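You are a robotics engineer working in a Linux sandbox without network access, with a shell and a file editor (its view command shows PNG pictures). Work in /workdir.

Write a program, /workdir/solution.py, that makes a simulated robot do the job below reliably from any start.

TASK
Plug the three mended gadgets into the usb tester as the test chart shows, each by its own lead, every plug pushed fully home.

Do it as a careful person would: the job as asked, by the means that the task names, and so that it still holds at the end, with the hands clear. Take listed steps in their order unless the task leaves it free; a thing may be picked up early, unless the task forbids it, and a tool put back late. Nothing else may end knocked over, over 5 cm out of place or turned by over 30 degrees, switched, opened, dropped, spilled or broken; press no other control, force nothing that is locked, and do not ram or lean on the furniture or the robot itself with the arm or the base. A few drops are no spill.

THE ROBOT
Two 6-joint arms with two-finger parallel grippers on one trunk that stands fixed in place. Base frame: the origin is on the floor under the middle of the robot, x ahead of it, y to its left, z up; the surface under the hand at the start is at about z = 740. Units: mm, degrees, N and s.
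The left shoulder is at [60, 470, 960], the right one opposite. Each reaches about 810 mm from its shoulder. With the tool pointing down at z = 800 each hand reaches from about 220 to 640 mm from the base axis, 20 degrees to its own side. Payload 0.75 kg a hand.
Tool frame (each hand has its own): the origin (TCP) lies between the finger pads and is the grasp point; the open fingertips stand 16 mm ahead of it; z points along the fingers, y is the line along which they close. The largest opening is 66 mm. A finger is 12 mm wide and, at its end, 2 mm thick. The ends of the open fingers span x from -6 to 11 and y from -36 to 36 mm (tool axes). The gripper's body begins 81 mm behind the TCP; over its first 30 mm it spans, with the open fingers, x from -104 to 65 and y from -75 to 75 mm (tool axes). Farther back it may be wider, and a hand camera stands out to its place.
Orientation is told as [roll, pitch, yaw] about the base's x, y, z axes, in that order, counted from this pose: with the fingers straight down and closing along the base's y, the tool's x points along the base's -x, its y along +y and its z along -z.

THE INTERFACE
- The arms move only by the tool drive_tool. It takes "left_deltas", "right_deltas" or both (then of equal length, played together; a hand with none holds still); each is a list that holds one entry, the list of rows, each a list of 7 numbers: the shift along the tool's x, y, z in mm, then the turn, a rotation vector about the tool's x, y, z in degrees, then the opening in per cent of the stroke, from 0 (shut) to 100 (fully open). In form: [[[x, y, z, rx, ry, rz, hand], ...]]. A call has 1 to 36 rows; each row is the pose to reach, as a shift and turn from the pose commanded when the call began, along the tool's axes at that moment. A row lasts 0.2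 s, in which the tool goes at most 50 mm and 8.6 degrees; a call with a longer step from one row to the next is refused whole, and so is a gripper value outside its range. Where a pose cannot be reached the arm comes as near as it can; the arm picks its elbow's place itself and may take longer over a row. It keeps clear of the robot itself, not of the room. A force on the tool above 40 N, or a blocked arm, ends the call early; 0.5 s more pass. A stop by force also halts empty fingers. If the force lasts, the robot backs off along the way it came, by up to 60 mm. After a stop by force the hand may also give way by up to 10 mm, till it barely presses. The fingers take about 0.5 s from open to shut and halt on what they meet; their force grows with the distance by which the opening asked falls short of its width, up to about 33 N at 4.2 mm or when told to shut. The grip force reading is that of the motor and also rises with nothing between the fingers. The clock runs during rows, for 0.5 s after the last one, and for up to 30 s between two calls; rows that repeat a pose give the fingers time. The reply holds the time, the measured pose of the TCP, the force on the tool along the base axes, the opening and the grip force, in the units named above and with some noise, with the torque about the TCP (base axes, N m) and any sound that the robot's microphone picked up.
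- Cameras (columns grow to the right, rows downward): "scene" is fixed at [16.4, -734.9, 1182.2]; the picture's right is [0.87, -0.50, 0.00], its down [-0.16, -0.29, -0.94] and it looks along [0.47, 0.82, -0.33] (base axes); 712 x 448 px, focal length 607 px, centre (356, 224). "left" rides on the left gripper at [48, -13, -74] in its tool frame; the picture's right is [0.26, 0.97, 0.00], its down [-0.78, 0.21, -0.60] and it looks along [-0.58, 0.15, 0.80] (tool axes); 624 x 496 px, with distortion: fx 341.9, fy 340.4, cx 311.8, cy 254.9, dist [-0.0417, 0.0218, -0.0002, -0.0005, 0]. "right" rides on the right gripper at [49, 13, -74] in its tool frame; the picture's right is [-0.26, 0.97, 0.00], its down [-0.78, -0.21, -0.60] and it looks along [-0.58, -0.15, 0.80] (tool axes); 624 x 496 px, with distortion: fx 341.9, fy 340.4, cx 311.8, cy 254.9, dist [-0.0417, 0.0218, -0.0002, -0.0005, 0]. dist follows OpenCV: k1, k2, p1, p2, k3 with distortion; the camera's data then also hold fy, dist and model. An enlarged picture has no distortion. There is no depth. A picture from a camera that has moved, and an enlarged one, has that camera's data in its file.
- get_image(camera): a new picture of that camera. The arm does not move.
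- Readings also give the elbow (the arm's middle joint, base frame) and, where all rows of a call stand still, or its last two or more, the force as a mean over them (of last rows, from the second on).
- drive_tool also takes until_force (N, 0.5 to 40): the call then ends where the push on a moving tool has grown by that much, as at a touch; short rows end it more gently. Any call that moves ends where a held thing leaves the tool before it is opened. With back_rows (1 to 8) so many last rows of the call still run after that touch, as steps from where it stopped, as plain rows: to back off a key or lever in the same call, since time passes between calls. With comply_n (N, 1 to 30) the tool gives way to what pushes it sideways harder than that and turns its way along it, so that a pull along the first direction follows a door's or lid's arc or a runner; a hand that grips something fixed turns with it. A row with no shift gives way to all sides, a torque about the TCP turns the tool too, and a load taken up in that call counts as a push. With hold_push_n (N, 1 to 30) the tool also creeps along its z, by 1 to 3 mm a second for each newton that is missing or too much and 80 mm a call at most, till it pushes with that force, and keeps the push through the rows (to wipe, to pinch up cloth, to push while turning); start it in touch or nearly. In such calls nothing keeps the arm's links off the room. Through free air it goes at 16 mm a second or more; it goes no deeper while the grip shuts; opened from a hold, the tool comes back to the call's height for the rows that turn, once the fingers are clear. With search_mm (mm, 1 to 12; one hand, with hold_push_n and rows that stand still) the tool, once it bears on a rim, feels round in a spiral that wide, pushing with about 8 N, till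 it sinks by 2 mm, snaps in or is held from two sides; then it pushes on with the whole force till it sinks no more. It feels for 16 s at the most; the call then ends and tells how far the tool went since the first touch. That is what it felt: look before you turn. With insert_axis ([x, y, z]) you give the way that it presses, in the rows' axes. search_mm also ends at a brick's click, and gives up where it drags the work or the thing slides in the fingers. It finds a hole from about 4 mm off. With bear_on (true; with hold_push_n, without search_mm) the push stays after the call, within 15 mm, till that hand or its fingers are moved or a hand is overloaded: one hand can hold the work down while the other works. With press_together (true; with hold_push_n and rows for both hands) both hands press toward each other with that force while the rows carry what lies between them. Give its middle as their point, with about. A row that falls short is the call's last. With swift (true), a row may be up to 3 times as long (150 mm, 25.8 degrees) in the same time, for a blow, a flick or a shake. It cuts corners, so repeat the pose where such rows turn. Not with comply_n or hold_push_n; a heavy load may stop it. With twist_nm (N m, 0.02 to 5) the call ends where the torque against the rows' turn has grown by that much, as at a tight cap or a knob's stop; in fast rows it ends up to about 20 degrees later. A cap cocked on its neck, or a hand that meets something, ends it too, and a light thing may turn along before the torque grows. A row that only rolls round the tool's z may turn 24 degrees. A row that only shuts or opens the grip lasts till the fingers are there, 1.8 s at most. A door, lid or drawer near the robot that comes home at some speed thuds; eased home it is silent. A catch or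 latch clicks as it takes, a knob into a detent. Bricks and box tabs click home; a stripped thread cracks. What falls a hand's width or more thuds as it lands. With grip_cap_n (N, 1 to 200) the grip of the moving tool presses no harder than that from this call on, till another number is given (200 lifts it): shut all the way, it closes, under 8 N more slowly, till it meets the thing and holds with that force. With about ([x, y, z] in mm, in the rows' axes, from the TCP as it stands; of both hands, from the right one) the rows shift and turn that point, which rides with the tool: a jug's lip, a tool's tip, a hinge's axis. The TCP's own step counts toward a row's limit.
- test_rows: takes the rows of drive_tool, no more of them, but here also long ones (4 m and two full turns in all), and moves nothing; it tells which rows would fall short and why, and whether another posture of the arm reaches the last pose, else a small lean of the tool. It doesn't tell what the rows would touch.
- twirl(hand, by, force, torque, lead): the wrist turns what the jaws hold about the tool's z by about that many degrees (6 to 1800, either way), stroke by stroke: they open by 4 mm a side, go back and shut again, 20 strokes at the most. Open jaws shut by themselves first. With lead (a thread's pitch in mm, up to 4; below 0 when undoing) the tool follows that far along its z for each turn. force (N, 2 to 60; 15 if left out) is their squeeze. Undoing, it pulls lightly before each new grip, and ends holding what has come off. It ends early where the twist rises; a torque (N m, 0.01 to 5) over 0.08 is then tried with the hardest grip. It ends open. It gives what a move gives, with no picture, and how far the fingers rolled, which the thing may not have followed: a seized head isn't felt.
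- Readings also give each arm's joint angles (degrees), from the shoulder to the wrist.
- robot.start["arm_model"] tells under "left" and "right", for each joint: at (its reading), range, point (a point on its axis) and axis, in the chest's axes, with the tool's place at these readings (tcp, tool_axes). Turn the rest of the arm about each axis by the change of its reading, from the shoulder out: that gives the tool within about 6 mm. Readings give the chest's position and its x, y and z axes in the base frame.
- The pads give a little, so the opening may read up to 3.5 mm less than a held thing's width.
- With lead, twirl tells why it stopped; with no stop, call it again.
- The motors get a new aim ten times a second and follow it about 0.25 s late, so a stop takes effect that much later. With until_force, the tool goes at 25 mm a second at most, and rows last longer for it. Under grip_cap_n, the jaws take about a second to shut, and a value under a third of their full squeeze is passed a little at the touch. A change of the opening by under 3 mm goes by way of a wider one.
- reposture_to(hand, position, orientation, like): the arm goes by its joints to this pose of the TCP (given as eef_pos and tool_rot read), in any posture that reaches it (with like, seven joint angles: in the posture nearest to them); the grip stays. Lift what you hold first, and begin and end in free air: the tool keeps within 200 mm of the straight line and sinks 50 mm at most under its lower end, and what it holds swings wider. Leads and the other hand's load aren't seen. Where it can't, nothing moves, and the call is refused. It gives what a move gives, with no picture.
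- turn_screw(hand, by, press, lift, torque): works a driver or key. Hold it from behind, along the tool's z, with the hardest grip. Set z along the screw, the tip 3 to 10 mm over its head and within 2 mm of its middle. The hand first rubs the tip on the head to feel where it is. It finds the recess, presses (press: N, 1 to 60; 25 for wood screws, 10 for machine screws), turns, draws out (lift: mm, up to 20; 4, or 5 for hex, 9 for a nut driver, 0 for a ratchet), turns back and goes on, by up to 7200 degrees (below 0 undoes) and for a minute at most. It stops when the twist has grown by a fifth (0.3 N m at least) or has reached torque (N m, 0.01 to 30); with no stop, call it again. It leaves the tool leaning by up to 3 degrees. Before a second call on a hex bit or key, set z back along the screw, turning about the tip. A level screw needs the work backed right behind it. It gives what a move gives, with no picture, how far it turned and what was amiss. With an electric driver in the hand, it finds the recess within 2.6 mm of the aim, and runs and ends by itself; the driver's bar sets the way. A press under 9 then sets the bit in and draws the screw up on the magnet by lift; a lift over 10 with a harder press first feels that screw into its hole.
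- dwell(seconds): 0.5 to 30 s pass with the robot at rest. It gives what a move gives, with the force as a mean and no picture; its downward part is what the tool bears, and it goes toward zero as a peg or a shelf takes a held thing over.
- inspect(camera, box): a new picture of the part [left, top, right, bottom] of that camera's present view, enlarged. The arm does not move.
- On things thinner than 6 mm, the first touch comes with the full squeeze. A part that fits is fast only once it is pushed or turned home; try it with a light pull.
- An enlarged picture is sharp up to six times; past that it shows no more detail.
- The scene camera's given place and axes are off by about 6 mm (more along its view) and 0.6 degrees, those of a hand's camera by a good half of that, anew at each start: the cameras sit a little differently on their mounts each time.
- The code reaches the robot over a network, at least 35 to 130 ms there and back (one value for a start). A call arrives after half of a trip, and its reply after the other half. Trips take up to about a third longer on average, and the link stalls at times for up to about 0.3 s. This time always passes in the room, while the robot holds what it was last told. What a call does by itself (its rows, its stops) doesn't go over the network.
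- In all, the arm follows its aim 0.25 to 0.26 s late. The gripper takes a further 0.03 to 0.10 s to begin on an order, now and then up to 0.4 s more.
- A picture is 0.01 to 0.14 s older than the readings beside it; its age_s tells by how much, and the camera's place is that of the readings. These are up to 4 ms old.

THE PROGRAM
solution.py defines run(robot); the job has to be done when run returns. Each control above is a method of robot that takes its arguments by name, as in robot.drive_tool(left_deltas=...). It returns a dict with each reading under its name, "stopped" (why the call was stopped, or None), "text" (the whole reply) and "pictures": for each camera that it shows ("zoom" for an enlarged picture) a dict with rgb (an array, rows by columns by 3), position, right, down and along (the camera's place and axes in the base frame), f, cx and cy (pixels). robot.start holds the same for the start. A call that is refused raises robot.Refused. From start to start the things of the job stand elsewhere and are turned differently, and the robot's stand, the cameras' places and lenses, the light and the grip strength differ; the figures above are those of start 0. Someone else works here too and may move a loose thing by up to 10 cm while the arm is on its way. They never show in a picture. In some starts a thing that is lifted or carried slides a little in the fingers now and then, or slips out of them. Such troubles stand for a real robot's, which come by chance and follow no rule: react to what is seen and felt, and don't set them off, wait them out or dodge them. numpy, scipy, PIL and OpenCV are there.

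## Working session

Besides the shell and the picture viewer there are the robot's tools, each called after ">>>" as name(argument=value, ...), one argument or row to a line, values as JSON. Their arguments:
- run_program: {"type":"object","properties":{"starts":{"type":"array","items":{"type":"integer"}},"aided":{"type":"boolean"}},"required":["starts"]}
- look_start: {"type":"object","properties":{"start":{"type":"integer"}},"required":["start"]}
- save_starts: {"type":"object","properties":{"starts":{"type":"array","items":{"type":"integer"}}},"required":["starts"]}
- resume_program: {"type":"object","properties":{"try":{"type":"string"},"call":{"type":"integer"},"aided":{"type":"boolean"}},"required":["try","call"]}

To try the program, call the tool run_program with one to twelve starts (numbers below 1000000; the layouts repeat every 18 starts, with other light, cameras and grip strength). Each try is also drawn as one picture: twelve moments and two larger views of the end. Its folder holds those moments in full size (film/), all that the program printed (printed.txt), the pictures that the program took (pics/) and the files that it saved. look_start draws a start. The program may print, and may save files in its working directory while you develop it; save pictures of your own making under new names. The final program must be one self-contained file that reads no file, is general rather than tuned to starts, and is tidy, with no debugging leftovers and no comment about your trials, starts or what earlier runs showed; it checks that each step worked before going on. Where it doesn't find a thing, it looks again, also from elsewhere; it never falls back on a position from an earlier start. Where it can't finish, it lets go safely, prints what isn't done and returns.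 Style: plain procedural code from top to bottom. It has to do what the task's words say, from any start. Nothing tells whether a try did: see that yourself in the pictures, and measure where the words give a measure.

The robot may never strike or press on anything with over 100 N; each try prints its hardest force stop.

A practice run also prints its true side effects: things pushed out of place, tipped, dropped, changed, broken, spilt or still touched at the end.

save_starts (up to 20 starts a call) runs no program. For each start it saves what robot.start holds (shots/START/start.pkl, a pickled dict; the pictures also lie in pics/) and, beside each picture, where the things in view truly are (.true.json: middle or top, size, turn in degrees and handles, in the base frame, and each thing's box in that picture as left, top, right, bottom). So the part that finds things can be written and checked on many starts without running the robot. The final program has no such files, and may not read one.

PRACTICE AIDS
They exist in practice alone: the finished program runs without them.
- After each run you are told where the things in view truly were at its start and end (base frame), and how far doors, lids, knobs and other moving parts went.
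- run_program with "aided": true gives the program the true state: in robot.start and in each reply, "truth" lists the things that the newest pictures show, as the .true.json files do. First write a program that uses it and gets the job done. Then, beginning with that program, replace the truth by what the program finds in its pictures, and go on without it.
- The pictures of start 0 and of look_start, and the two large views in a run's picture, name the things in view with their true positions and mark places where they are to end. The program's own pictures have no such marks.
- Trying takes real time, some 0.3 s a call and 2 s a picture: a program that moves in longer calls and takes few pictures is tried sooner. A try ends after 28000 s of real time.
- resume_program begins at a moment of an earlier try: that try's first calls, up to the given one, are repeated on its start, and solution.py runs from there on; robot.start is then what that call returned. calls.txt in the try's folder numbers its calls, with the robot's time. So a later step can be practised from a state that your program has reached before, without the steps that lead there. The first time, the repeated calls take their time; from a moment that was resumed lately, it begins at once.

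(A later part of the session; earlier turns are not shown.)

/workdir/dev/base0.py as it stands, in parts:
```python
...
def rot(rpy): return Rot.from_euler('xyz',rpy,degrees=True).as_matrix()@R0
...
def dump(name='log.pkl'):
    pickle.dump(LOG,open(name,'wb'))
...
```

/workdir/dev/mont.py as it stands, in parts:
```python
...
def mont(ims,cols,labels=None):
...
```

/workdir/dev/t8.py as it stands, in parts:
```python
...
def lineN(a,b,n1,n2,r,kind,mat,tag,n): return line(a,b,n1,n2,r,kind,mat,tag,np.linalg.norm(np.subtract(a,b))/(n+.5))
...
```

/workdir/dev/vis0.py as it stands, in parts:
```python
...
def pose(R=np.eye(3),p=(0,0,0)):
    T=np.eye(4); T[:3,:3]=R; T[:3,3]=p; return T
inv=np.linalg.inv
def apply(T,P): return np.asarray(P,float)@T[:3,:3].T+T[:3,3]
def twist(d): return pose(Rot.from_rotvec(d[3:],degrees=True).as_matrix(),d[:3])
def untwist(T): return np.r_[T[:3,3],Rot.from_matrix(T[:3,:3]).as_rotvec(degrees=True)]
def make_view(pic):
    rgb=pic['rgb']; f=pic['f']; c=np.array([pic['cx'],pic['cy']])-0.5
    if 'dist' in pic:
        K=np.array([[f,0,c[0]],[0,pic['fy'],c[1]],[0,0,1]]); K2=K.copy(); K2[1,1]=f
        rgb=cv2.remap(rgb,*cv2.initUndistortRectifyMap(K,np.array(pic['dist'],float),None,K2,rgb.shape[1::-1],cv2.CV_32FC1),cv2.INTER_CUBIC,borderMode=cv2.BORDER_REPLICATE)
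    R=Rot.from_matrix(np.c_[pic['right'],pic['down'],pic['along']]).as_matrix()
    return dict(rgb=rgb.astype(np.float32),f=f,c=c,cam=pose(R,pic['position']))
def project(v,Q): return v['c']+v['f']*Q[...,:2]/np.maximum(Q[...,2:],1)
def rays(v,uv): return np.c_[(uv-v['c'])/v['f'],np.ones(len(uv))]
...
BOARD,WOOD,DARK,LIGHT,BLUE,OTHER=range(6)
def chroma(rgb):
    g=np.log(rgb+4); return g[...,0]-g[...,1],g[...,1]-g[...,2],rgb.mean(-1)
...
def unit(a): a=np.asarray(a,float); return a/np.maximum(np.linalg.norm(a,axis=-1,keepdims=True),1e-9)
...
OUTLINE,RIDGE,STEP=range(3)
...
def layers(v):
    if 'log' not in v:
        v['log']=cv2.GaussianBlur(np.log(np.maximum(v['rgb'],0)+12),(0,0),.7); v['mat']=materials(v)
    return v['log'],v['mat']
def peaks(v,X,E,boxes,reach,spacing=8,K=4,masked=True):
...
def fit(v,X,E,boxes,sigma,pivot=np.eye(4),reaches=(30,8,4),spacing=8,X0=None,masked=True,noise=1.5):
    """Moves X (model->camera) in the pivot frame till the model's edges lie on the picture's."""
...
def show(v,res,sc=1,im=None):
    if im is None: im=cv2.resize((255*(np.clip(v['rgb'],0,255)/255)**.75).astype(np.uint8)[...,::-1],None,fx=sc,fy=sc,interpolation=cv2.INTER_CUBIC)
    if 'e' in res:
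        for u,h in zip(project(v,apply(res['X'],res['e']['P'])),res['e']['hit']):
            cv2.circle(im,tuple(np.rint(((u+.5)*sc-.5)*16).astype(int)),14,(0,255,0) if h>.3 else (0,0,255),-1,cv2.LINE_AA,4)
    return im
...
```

```bash
cd /workdir; cat > dev/t14.py <<'EOF'
import sys,pickle; sys.path.insert(0,'dev')
from vis0 import *; from base0 import rot
np.set_printoptions(suppress=True,linewidth=200)
def fk(m,q):
    T=np.eye(4)
    for p,a,x,x0 in zip(m['point'],m['axis'],q,m['at']):
        R=Rot.from_rotvec(unit(a)*(x-x0),degrees=True).as_matrix(); T=T@pose(R,p-R@p)
    return pose(p=st['chest position'])@T@pose(Rot.from_matrix(np.array(m['tool_axes']).T).as_matrix(),m['tcp'])
def jac(m,q):
    F=fk(m,q); return np.array([untwist(inv(F)@fk(m,q+.01*e))/.01 for e in np.eye(7)]).T
def ik(m,T,q):
    q=np.array(q,float)
    for _ in range(4): q+=np.linalg.lstsq(jac(m,q),untwist(inv(fk(m,q))@T),rcond=1e-6)[0]
    return q
for n in (1,2,4,14):
  L=pickle.load(open(f'runs/004_start{n}/log.pkl','rb')); st=L[-1][1]
  h='left'; D=[];Tq=[];Q=[]
  for tag,r in L:
    if tag=='pitched':
        D,Tq,Q=np.delete(D,2,1),np.delete(Tq,2,1),np.delete(Q,2,1)
        K=[np.polyfit(D[:,j],Tq[:,j],1) for j in range(6)]
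        dq=np.diff(Q,axis=0); up=[np.median(D[1:,j][dq[:,j]>.1]) for j in range(6)]; dn=[np.median(D[1:,j][dq[:,j]<-.1]) for j in range(6)]
        print(n,h,'q',Q[0].round(),'K Nm/deg',np.round([k[0] for k in K],2),'zero',np.round([-k[1]/k[0] for k in K],2),'\n     half',((np.array(up)-dn)/2).round(2),'mid',((np.array(up)+dn)/2).round(2),'fk err',np.round(untwist(inv(T)@fk(m,rr[h+'_joint angles'])),1))
        h='right';D=[];Tq=[];Q=[]
    if isinstance(tag,tuple):
        rr=r;m=st['arm_model'][h]; T=pose(rot(r[h+'_tool_rot']),r[h+'_eef_pos']); q=ik(m,T,r[h+'_joint angles']); qc=ik(m,pose(rot([0,-35,0]),tag[1]),q)
        J=jac(m,q); J=np.r_[T[:3,:3]@J[:3]/1000*57.3,T[:3,:3]@J[3:]]
        D.append(qc-q); Q.append(q); Tq.append(-J.T@np.r_[r[h+'_contact_force'],r[h+'_wrist_torque']])
EOF
python3 dev/t14.py 2>/dev/null
```

```text
1 left q [ 50.  34. 101. -54.  33.  93.] K Nm/deg [ 0.78  1.06  2.77 -0.59 -0.82  0.04] zero [-0.1  -0.24  0.36 -0.88 -0.12  0.79] 
     half [0.29 0.7  0.45 0.12 0.07 0.24] mid [-0.17 -0.48  0.3  -0.87 -0.22  0.68] fk err [ 0.6 -0.5 -0.1 -0.  -0.1  0. ]
1 right q [ 50.  34. 101. -54.  33.  93.] K Nm/deg [ 0.76  1.08  2.83 -0.57 -0.97  0.06] zero [ 0.06 -0.1   0.25 -0.39 -0.18  0.33] 
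     half [0.34 0.7  0.43 0.15 0.11 0.32] mid [ 0.11 -0.31  0.26 -0.33 -0.07  0.32] fk err [ 0.2 -0.3  0.3 -0.   0.1  0. ]
2 left q [ 59.  37.  95. -50.  40.  96.] K Nm/deg [ 0.71  0.92  3.03 -0.75  0.04  0.1 ] zero [-0.03 -0.09  0.26 -0.46 -1.6   0.47] 
     half [0.36 0.74 0.51 0.13 0.07 0.35] mid [-0.03 -0.36  0.24 -0.41 -0.09  0.46] fk err [-0.2  0.4 -0.1  0.   0.  -0. ]
2 right q [ 49.  25. 119. -68.  28. 109.] K Nm/deg [ 0.67  1.14  3.11 -0.61  0.16  0.09] zero [-0.11  0.    0.2  -0.4   0.64  0.44] 
     half [0.37 0.67 0.52 0.11 0.09 0.34] mid [ 0.07 -0.25  0.2  -0.3  -0.04  0.44] fk err [-0.1  0.   0.1  0.1  0.   0. ]
4 left q [ 63.  53.  63. -39.  54.  84.] K Nm/deg [ 0.76  0.59  3.35 -0.89 -2.8   0.09] zero [ 0.16 -0.12  0.28 -0.05 -0.2   0.02] 
     half [0.32 0.88 0.37 0.13 0.05 0.32] mid [ 0.01 -0.55  0.26 -0.   -0.27 -0.02] fk err [-0.1  0.  -0.2  0.1 -0.   0.1]
4 right q [ 36.  19. 132. -90.  20. 120.] K Nm/deg [ 0.3   1.1   2.77 -0.14  0.66  0.05] zero [-0.03 -0.06  0.33 -1.56 -0.11  1.47] 
     half [0.29 0.55 0.55 0.12 0.08 0.29] mid [ 0.15 -0.27  0.29 -1.31 -0.13  1.43] fk err [ 0.5 -0.2  0.   0.   0.1 -0.1]
14 left q [ 42.  35. 100. -52.  28.  85.] K Nm/deg [ 0.85  1.14  3.11 -0.5  -0.76  0.06] zero [ 0.01 -0.12  0.22 -1.2   0.01  1.13] 
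     half [0.35 0.76 0.49 0.15 0.06 0.28] mid [ 0.01 -0.33  0.2  -1.27 -0.07  1.07] fk err [0.4 0.2 0.1 0.  0.1 0. ]
14 right q [ 49.  44.  81. -43.  39.  79.] K Nm/deg [ 0.57  0.8   3.22 -0.81 -1.48  0.12] zero [-0.04 -0.06  0.19 -0.18 -0.12 -0.04] 
     half [0.36 0.85 0.44 0.09 0.07 0.32] mid [-0.01 -0.56  0.16 -0.13 -0.08 -0.08] fk err [ 0.3  0.4 -0.2  0.  -0.   0. ]
```

```bash
cd /workdir; cat > dev/t15.py <<'EOF'
import sys,pickle,json,time; sys.path.insert(0,'dev')
from vis0 import *; from mont import mont; from base0 import rot
from scipy.optimize import least_squares
np.set_printoptions(suppress=True,linewidth=200)
# silhouette polygon corners of each finger by line fits
G=[]
for n in (1,2,4,14):
  L=pickle.load(open(f'runs/004_start{n}/log.pkl','rb'))
  for tag,r in L:
    if r and 'left_eef_pos' in r: last=r
    if isinstance(tag,str) and tag.startswith('fing'):
        h=list(r['pictures'])[0]; v=make_view(r['pictures'][h])
        G.append((n,h,last[h+'_finger_gap'],v,inv(v['cam'])@pose(rot(last[h+'_tool_rot']),last[h+'_eef_pos'])))
pickle.dump(G,open('dev/fing.pkl','wb'))
ims=[(255*(np.clip(G[i][3]['rgb'],0,255)/255)**.6).astype(np.uint8)[130:330,170:460,::-1] for i in (6,7,8,9,10,11)]
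print([G[i][:3] for i in (6,7,8,9,10,11)])
cv2.imwrite('v/a.png',cv2.resize(mont(ims,3),None,fx=1.8,fy=1.8,interpolation=cv2.INTER_CUBIC))
EOF
python3 dev/t15.py
```

```text
[(2, 'left', 66.0), (2, 'left', 36.0), (2, 'left', 14.8), (2, 'right', 65.8), (2, 'right', 35.9), (2, 'right', 15.1)]
```

View /workdir/v/a.png

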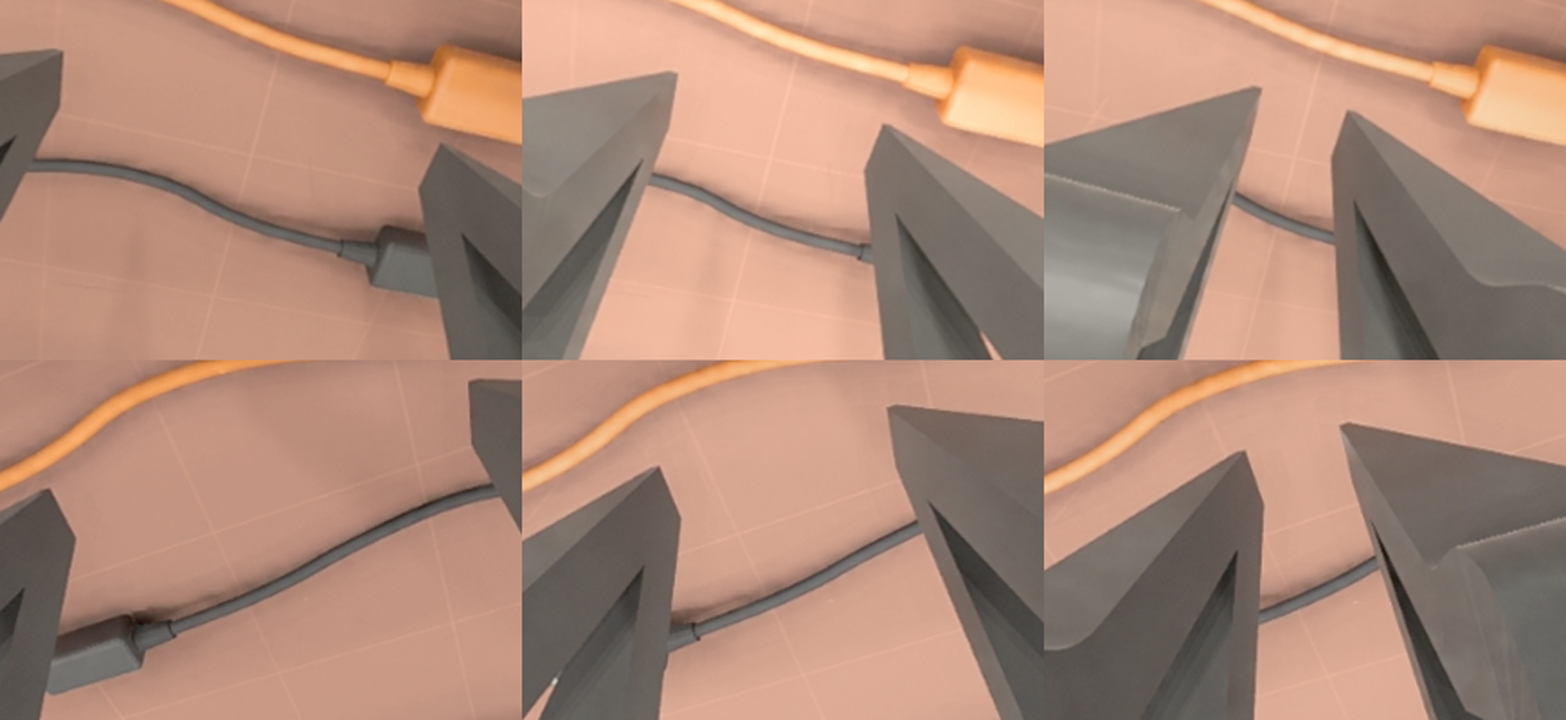

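```bash
cd /workdir
cat > dev/t16.py <<'EOF'
import sys,pickle,json,time; sys.path.insert(0,'dev')
from vis0 import *; from mont import mont
from scipy.optimize import least_squares
from t8 import lineN
np.set_printoptions(suppress=True,linewidth=200)
G=pickle.load(open('dev/fing.pkl','rb'))
p0=np.array([7,15.,-2.5,16,.7,13,11,-6,0])
def model(p,gap):
    xn,zn,xf,zf,t,xo,yo,xg,g0=p; E=[]
    for s in (-1,1):
        N,F,No,O,Gg=np.array([[xn,0,zn],[xf,0,zf],[xn,t,zn],[xo,yo,-10],[xg,0,-10]])*[1,s,1]+[0,s*(gap/2+g0),0]
        E+=[lineN(No+(O-No)*.06,O,(1,0,-1),(0.3,s,.6),0,STEP,DARK,1,30),lineN(N+(F-N)*.25,N+(F-N)*.8,(0,-s,0),(0,0,1),0,STEP,DARK,2,10),lineN(F+(Gg-F)*.08,Gg,(0,-s,0),(-1,0,0),0,STEP,DARK,3,30)]
    E=np.vstack(E); return np.c_[E,np.arange(len(E))]
for g in G:
    v=g[3]; a,b,L=chroma(cv2.GaussianBlur(v['rgb'],(0,0),.7)); layers(v)
    v['log']=np.dstack([cv2.GaussianBlur(np.log(v['rgb'][...,0].clip(0)+12),(0,0),.7)]*3)
Xs=[]
for k in range(8):
    g=G[3*k]; f=max((fit(g[3],g[4],model(p0,g[2]),None,[3,3,3,.3,.3,.3],reaches=(40,12),spacing=3) for _ in range(3)),key=lambda f:f['count']); Xs.append(f['X'])
p=p0.copy(); d=np.array([untwist(Xs[k]@inv(G[3*k][4])) for k in range(8)])
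for reach in (12,8,5,3,3):
    obs=[]
    for i,(n,h,gap,v,X0) in enumerate(G):
        e=peaks(v,twist(d[i//3])@G[i//3*3][4],model(p,gap),None,reach,3); g=e['good']*np.exp(-.5*(e['off']/reach)**2); k=g.argmax(1); ok=g.max(1)>.4
        obs.append((e['E'][ok,16].astype(int),(e['uv']+e['n']*e['off'][np.arange(len(k)),k][:,None])[ok],e['n'][ok]))
    def res(x):
        d=x[9:].reshape(-1,6); M={}
        r=np.concatenate([((project(G[i][3],apply(twist(d[i//3])@G[i//3*3][4],model(x[:9],G[i][2])[idx,:3]))-t)*n).sum(1) for i,(idx,t,n) in enumerate(obs)])
        c=reach/3; return np.r_[np.sign(r)*c*np.sqrt(np.log1p((r/c)**2)),(d/[3,3,3,.5,.5,.5]).ravel()]
    s=least_squares(res,np.r_[p,d.ravel()],max_nfev=6); p=s.x[:9]; d=s.x[9:].reshape(-1,6)
    print(p.round(2),np.sqrt(np.mean(s.fun**2)).round(2))
print(d.round(2))
for k in range(8): print(G[3*k][:2],(inv(twist(d[k])@G[3*k][4])[:3,3]-inv(G[3*k][4])[:3,3]).round(1),[ (inv(fit(G[3*k+j][3],G[3*k][4],model(p,G[3*k+j][2]),None,[3,3,3,.4,.4,.4],reaches=(40,12,4),spacing=3)['X'])[:3,3]-inv(G[3*k][4])[:3,3]).round(1) for j in range(2)])
ims=[show(G[i][3],fit(G[i][3],twist(d[i//3])@G[i//3*3][4],model(p,G[i][2]),None,[.01]*6,reaches=(3,),spacing=3),2)[260:660,300:950] for i in (0,2,9,10)]
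cv2.imwrite('v/a.png',mont(ims,2))
EOF
time python3 dev/t16.py
```

```text
[ 7.09 23.15 -3.53 23.43  0.06 14.42 13.24 -8.59  0.87] 0.89
[ 6.66 25.02 -4.74 25.48 -1.11 14.23 12.8  -9.57  1.44] 0.74
[ 6.53 23.91 -4.91 23.95 -1.22 13.9  12.23 -9.35  1.46] 0.6
[ 6.52 23.98 -4.91 24.18 -1.27 13.89 12.25 -9.28  1.45] 0.49
[ 6.53 23.87 -4.87 24.15 -1.21 13.89 12.25 -9.24  1.44] 0.49
[[-0.52  4.27  3.1  -0.5   0.34  0.34]
 [ 0.3  -3.31 -4.06  0.27 -0.71 -0.14]
 [-0.73 -0.05  3.52 -0.35  0.55 -0.03]
 [ 1.98 -1.07 -7.24  0.03 -0.59 -0.28]
 [-3.26 -1.56 -1.22 -0.01  0.16  0.42]
 [ 1.86  1.8   3.09 -0.27 -0.17 -0.36]
 [ 1.13 -1.71 -1.93 -0.04  0.48  0.09]
 [ 0.33 -0.05  3.58 -0.19 -0.73 -0.2 ]]
(1, 'left') [ 5.2 -0.8  0. ] [array([ 5.2, -1. ,  0.9]), array([ 4.8, -1. ,  1.8])]
(1, 'right') [-4.8 -1.6  1.3] [array([-5.4, -0.9,  2.3]), array([-4.8, -0.4,  0. ])]
(2, 'left') [ 2.2  0.2 -2.9] [array([ 2. , -0.3, -1.7]), array([ 1.8, -0.5, -1.4])]
(2, 'right') [-4.5 -3.2  5.2] [array([-4.9, -2.4,  6. ]), array([-4. , -1.7,  2.8])]
(4, 'left') [-1.1  3.7  0.1] [array([-1. ,  3.6,  0.5]), array([-1.5,  3.4,  1. ])]
(4, 'right') [ 3.7 -1.  -1.4] [array([ 4. , -1.5, -1.2]), array([ 2.9, -1. ,  0.5])]
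(14, 'left') [-2.7 -0.5  0.5] [array([-2.4, -0.4, -0.1]), array([-2.8, -1.1,  0.4])]
(14, 'right') [ 2.1  0.2 -2.9] [array([ 1.8,  0.9, -1.9]), array([ 1.5,  0.8, -1.2])]
real	1m2.390s
user	1m4.129s
sys	0m0.526s
```

View /workdir/v/a.png

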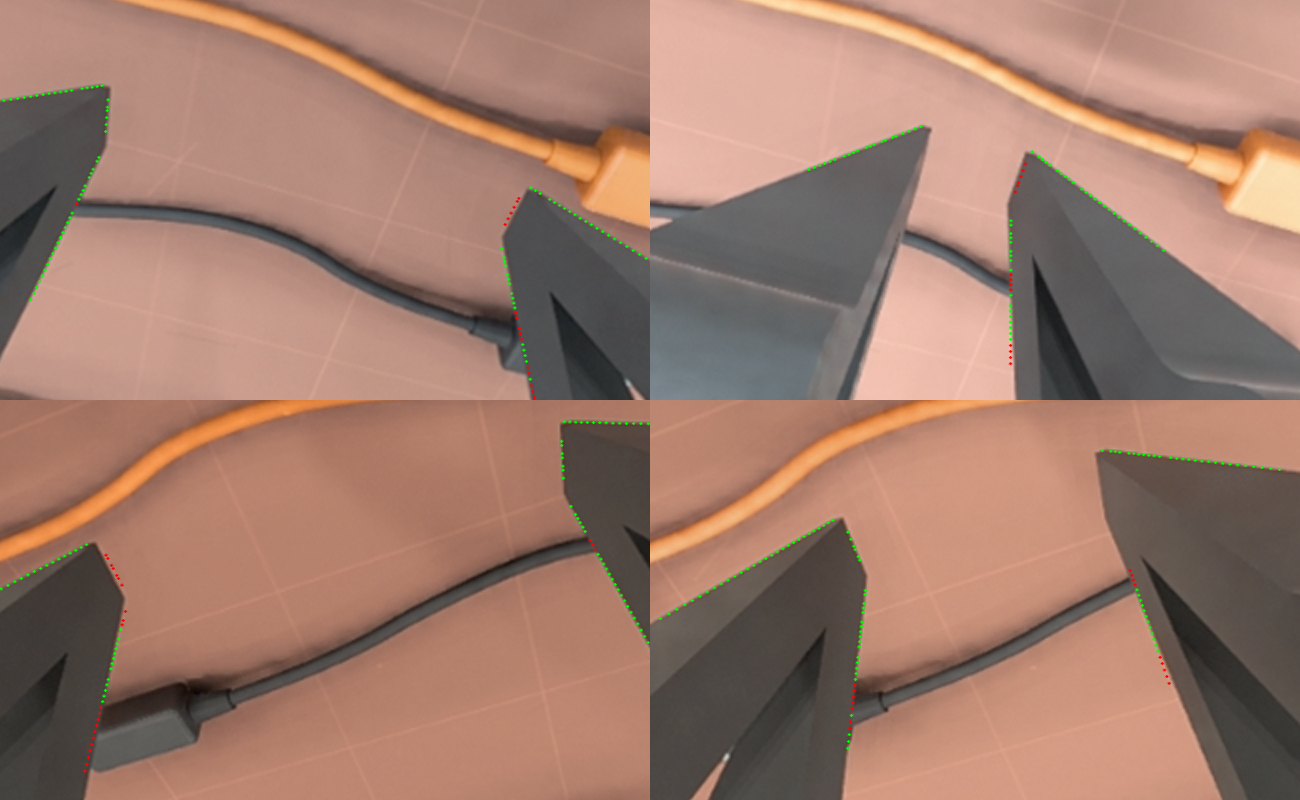

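```bash
cd /workdir; cat > dev/t17.py <<'EOF'
import sys,pickle,json,time; sys.path.insert(0,'dev')
from vis0 import *; from mont import mont
from scipy.optimize import least_squares
np.set_printoptions(suppress=True,linewidth=200)
G=pickle.load(open('dev/fing.pkl','rb'))
C=[]
for n,h,gap,v,X0 in G:
    im=cv2.resize(v['rgb'],None,fx=4,fy=4,interpolation=cv2.INTER_CUBIC); a,b,L=chroma(im.clip(0))
    d=cv2.GaussianBlur(im[...,0]-im[...,1],(0,0),2); m=(d<.5*np.median(d[400:900,1000:1500]))&(L<130)
    m=cv2.morphologyEx(m.astype(np.uint8),cv2.MORPH_OPEN,np.ones((3,3)))
    out=[]
    for s in (-1,1):
        u=project(v,apply(X0,[[7,s*gap/2,15]]))[0]*4; x0,y0=int(u[0])-110,int(u[1])-110
        w=m[y0:y0+260,x0:x0+220].copy()
        core=cv2.morphologyEx(w,cv2.MORPH_OPEN,cv2.getStructuringElement(cv2.MORPH_ELLIPSE,(55,55)))
        k,lab=cv2.connectedComponents(core); ys,xs=np.nonzero(core[-60:]); 
        j=lab[-60:][ys,xs][np.argmax(xs*s)]; near=cv2.dilate((lab==j).astype(np.uint8),np.ones((75,75)))&w
        ys,xs=np.nonzero(near); i=np.argmin(ys+(s*xs*(.9 if (s<0)==(h=='left') else .1))); out.append((np.array([xs[i]+x0,ys[i]+y0])+.5)/4-.5)
    C.append(out)
for k in range(8):
    R=G[3*k][4][:3,:3]; o=[]
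    for s in (0,1):
        D=np.array([rays(G[3*k][3],C[3*k+j][s][None])[0]@R for j in range(3)]); g=np.array([G[3*k+j][2] for j in range(3)])
        t=D[:,1]/np.hypot(D[:,0],D[:,2]); c=np.polyfit(g/2*(2*s-1),t,1)
        o.append('dist %.1f y0 %.1f res %s ang %s'%(1/c[0],c[1]/c[0],((np.polyval(c,g/2*(2*s-1))-t)/c[0]).round(1),np.degrees(np.arctan2(D[:,0],D[:,2])).round(1)))
    print(G[3*k][:2],' | '.join(o))
EOF
python3 dev/t17.py
```

```text
(1, 'left') dist 105.6 y0 12.7 res [ 0.  -0.1  0. ] ang [-26.7 -26.8 -26.8] | dist 105.6 y0 13.7 res [ 0. -0.  0.] ang [-26.9 -26.9 -26.9]
(1, 'right') dist 99.3 y0 -13.3 res [-0.   0.1 -0.1] ang [-21.3 -21.3 -21.5] | dist 100.3 y0 -12.3 res [-0.   0.1 -0. ] ang [-21.3 -21.3 -21.4]
(2, 'left') dist 106.9 y0 12.0 res [ 0.  -0.1  0. ] ang [-24.3 -24.3 -24.2] | dist 107.2 y0 13.5 res [ 0. -0.  0.] ang [-24.1 -24.3 -24.3]
(2, 'right') dist 95.9 y0 -11.1 res [ 0. -0.  0.] ang [-22.5 -22.5 -22.5] | dist 96.5 y0 -10.2 res [-0.  0. -0.] ang [-22.4 -22.4 -22.4]
(4, 'left') dist 103.4 y0 7.4 res [-0.   0.1 -0. ] ang [-23.  -23.  -23.1] | dist 102.2 y0 8.5 res [ 0. -0.  0.] ang [-23.2 -23.2 -23.3]
(4, 'right') dist 104.7 y0 -12.9 res [-0.  0. -0.] ang [-25.6 -25.6 -25.6] | dist 104.9 y0 -12.2 res [ 0.  -0.1  0.1] ang [-25.4 -25.4 -25.5]
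(14, 'left') dist 101.7 y0 12.9 res [-0.  0. -0.] ang [-22.8 -22.8 -22.8] | dist 101.3 y0 13.7 res [ 0.  -0.1  0. ] ang [-22.8 -22.8 -22.9]
(14, 'right') dist 105.0 y0 -14.6 res [ 0. -0.  0.] ang [-24.3 -24.4 -24.4] | dist 106.2 y0 -13.8 res [ 0. -0.  0.] ang [-24.2 -24.2 -24.3]
```

```bash
cd /workdir; cat >> dev/t17.py <<'EOF'
from t8 import lineN
Xs=[]
for k in range(8):
    X0=G[3*k][4]; v=G[3*k][3]
    def res(d):
        return np.r_[np.concatenate([project(v,apply(X0@pose(p=d),[[6.5,s*(G[3*k+j][2]/2+.45),16]]))[0]-C[3*k+j][(s+1)//2] for j in range(3) for s in (-1,1)])]
    s=least_squares(res,np.zeros(3)); Xs.append(X0@pose(p=s.x)); print(G[3*k][:2],(-s.x).round(1),s.fun.std().round(2))
p0=np.tile([12.5,11.5,-10,6.5,.45,16,-4,0,16,-8,0,-10.],2)
def model(p,gap,h):
    E=[]
    for role,s in enumerate((-1,1) if h=='left' else (1,-1)):
        O,N,F,Gg=p.reshape(2,4,3)[role]*[1,s,1]+[0,s*gap/2,0]
        E+=[lineN(N+(O-N)*.08,O,(1,0,-1),(0.3,s,.6),0,STEP,DARK,1,30),lineN(N+(F-N)*.2,N+(F-N)*.8,(0,-s,0),(0,0,1),0,STEP,DARK,2,10),lineN(F+(Gg-F)*.08,Gg,(0,-s,0),(-1,0,0),0,STEP,DARK,3,30)]
    E=np.vstack(E); return np.c_[E,np.arange(len(E))]
p=p0.copy()
for reach in (12,6,4,3):
    obs=[]
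    for k in range(8):
        n,h,gap,v,_=G[3*k]; e=peaks(v,Xs[k],model(p,gap,h),None,reach,3); g=e['good']*np.exp(-.5*(e['off']/reach)**2); j=g.argmax(1); ok=g.max(1)>.4
        obs.append((e['E'][ok,16].astype(int),(e['uv']+e['n']*e['off'][np.arange(len(j)),j][:,None])[ok],e['n'][ok]))
    def res(x):
        r=np.concatenate([((project(G[3*k][3],apply(Xs[k],model(x,G[3*k][2],G[3*k][1])[idx,:3]))-t)*n).sum(1) for k,(idx,t,n) in enumerate(obs)])
        c=reach/3; return np.r_[np.sign(r)*c*np.sqrt(np.log1p((r/c)**2)),(x-p0)*np.tile([2,2,50,5,5,5,2,2,2,2,2,50],2)]
    s=least_squares(res,p,max_nfev=8); p=s.x; print(p.round(1).tolist(),np.sqrt(np.mean(s.fun**2)).round(2))
for k in range(8):
    n,h,gap,v,X0=G[3*k]; f=fit(v,X0,model(p,gap,h),None,[3,3,3,.02,.02,.02],reaches=(40,12,4),spacing=3); print((inv(f['X'])[:3,3]-inv(Xs[k])[:3,3]).round(2),round(f['match'],2))
o=[]
for i in range(18):
    s=pickle.load(open(f'shots/{i}/start.pkl','rb'))
    for h in ('left','right'):
        from base0 import rot
        v=make_view(s['pictures'][h]); X0=inv(v['cam'])@pose(rot(s[h+'_tool_rot']),s[h+'_eef_pos'])
        f=fit(v,X0,model(p,66,h),None,[3,3,3,.02,.02,.02],reaches=(40,12,4),spacing=3); o.append(np.r_[inv(f['X'])[:3,3]-inv(X0)[:3,3],f['match']])
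o=np.array(o); print(o[:,3].round(2),o[o[:,3]>.55].mean(0).round(2),o[o[:,3]>.55].std(0).round(2),o[[2,3,4,5,8,9,28,29]].round(1))
EOF
python3 dev/t17.py | tail -n +9
```

```text
(1, 'left') [ 4.8 -1.6 -2.9] 0.32
(1, 'right') [-6.7 -0.6 -1.9] 0.35
(2, 'left') [ 1.3 -0.7 -5.5] 0.37
(2, 'right') [-5.7 -2.3  1.7] 0.31
(4, 'left') [-2.1  3.4 -3.2] 0.53
(4, 'right') [ 2.8 -0.6 -4.4] 0.41
(14, 'left') [-3.9 -1.1 -2.6] 0.19
(14, 'right') [ 0.9  1.4 -5.7] 0.31
[12.0, 13.1, -10.0, 7.1, 0.2, 16.4, -3.5, -0.1, 16.4, -8.4, 0.9, -10.0, 12.4, 11.3, -10.0, 6.8, 0.3, 16.2, -3.4, 0.2, 16.2, -8.3, -0.2, -10.0] 1.03
[12.0, 12.9, -10.0, 7.1, 0.2, 16.4, -3.4, -0.1, 16.4, -8.4, 1.0, -10.0, 12.4, 11.3, -10.0, 6.9, 0.3, 16.2, -3.4, 0.2, 16.2, -8.3, -0.1, -10.0] 0.63
[12.1, 12.7, -10.0, 7.1, 0.2, 16.4, -3.3, -0.1, 16.5, -8.3, 0.9, -10.0, 12.3, 11.4, -10.0, 6.9, 0.3, 16.2, -3.4, 0.2, 16.2, -8.3, -0.1, -10.0] 0.53
[12.2, 12.5, -10.0, 7.1, 0.2, 16.4, -3.3, -0.1, 16.4, -8.2, 0.9, -10.0, 12.3, 11.4, -10.0, 6.9, 0.3, 16.2, -3.4, 0.2, 16.2, -8.2, -0.1, -10.0] 0.49
[-0.2   0.16  0.23] 0.86
[ 0.27  0.09 -0.18] 0.87
[-0.09 -0.18  0.1 ] 0.81
[0.   0.01 0.06] 0.86
[-0.04  0.06 -0.11] 0.88
[ 0.01 -0.11 -0.04] 0.89
[-0.07 -0.07 -0.03] 0.88
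[-0.01 -0.    0.03] 0.89
[0.45 0.87 0.77 0.84 0.62 0.66 0.74 0.82 0.59 0.87 0.62 0.58 0.7  0.78 0.91 0.89 0.75 0.84 0.46 0.83 0.87 0.77 0.84 0.86 0.73 0.84 0.53 0.75 0.72 0.93 0.77 0.83 0.87 0.91 0.59 0.65] [-1.44  0.47 -0.05  0.78] [2.56 2.02 3.12 0.1 ] [[ 4.6 -1.6 -2.6  0.8]
 [-6.4 -0.1 -2.   0.8]
 [-1.2  1.9  4.2  0.6]
 [-5.7 -2.6  1.7  0.7]
 [-2.5  3.7 -2.9  0.6]
 [ 3.1 -1.  -4.5  0.9]
 [-4.1 -1.3 -1.9  0.7]
 [ 0.7  1.6 -5.3  0.9]]
```

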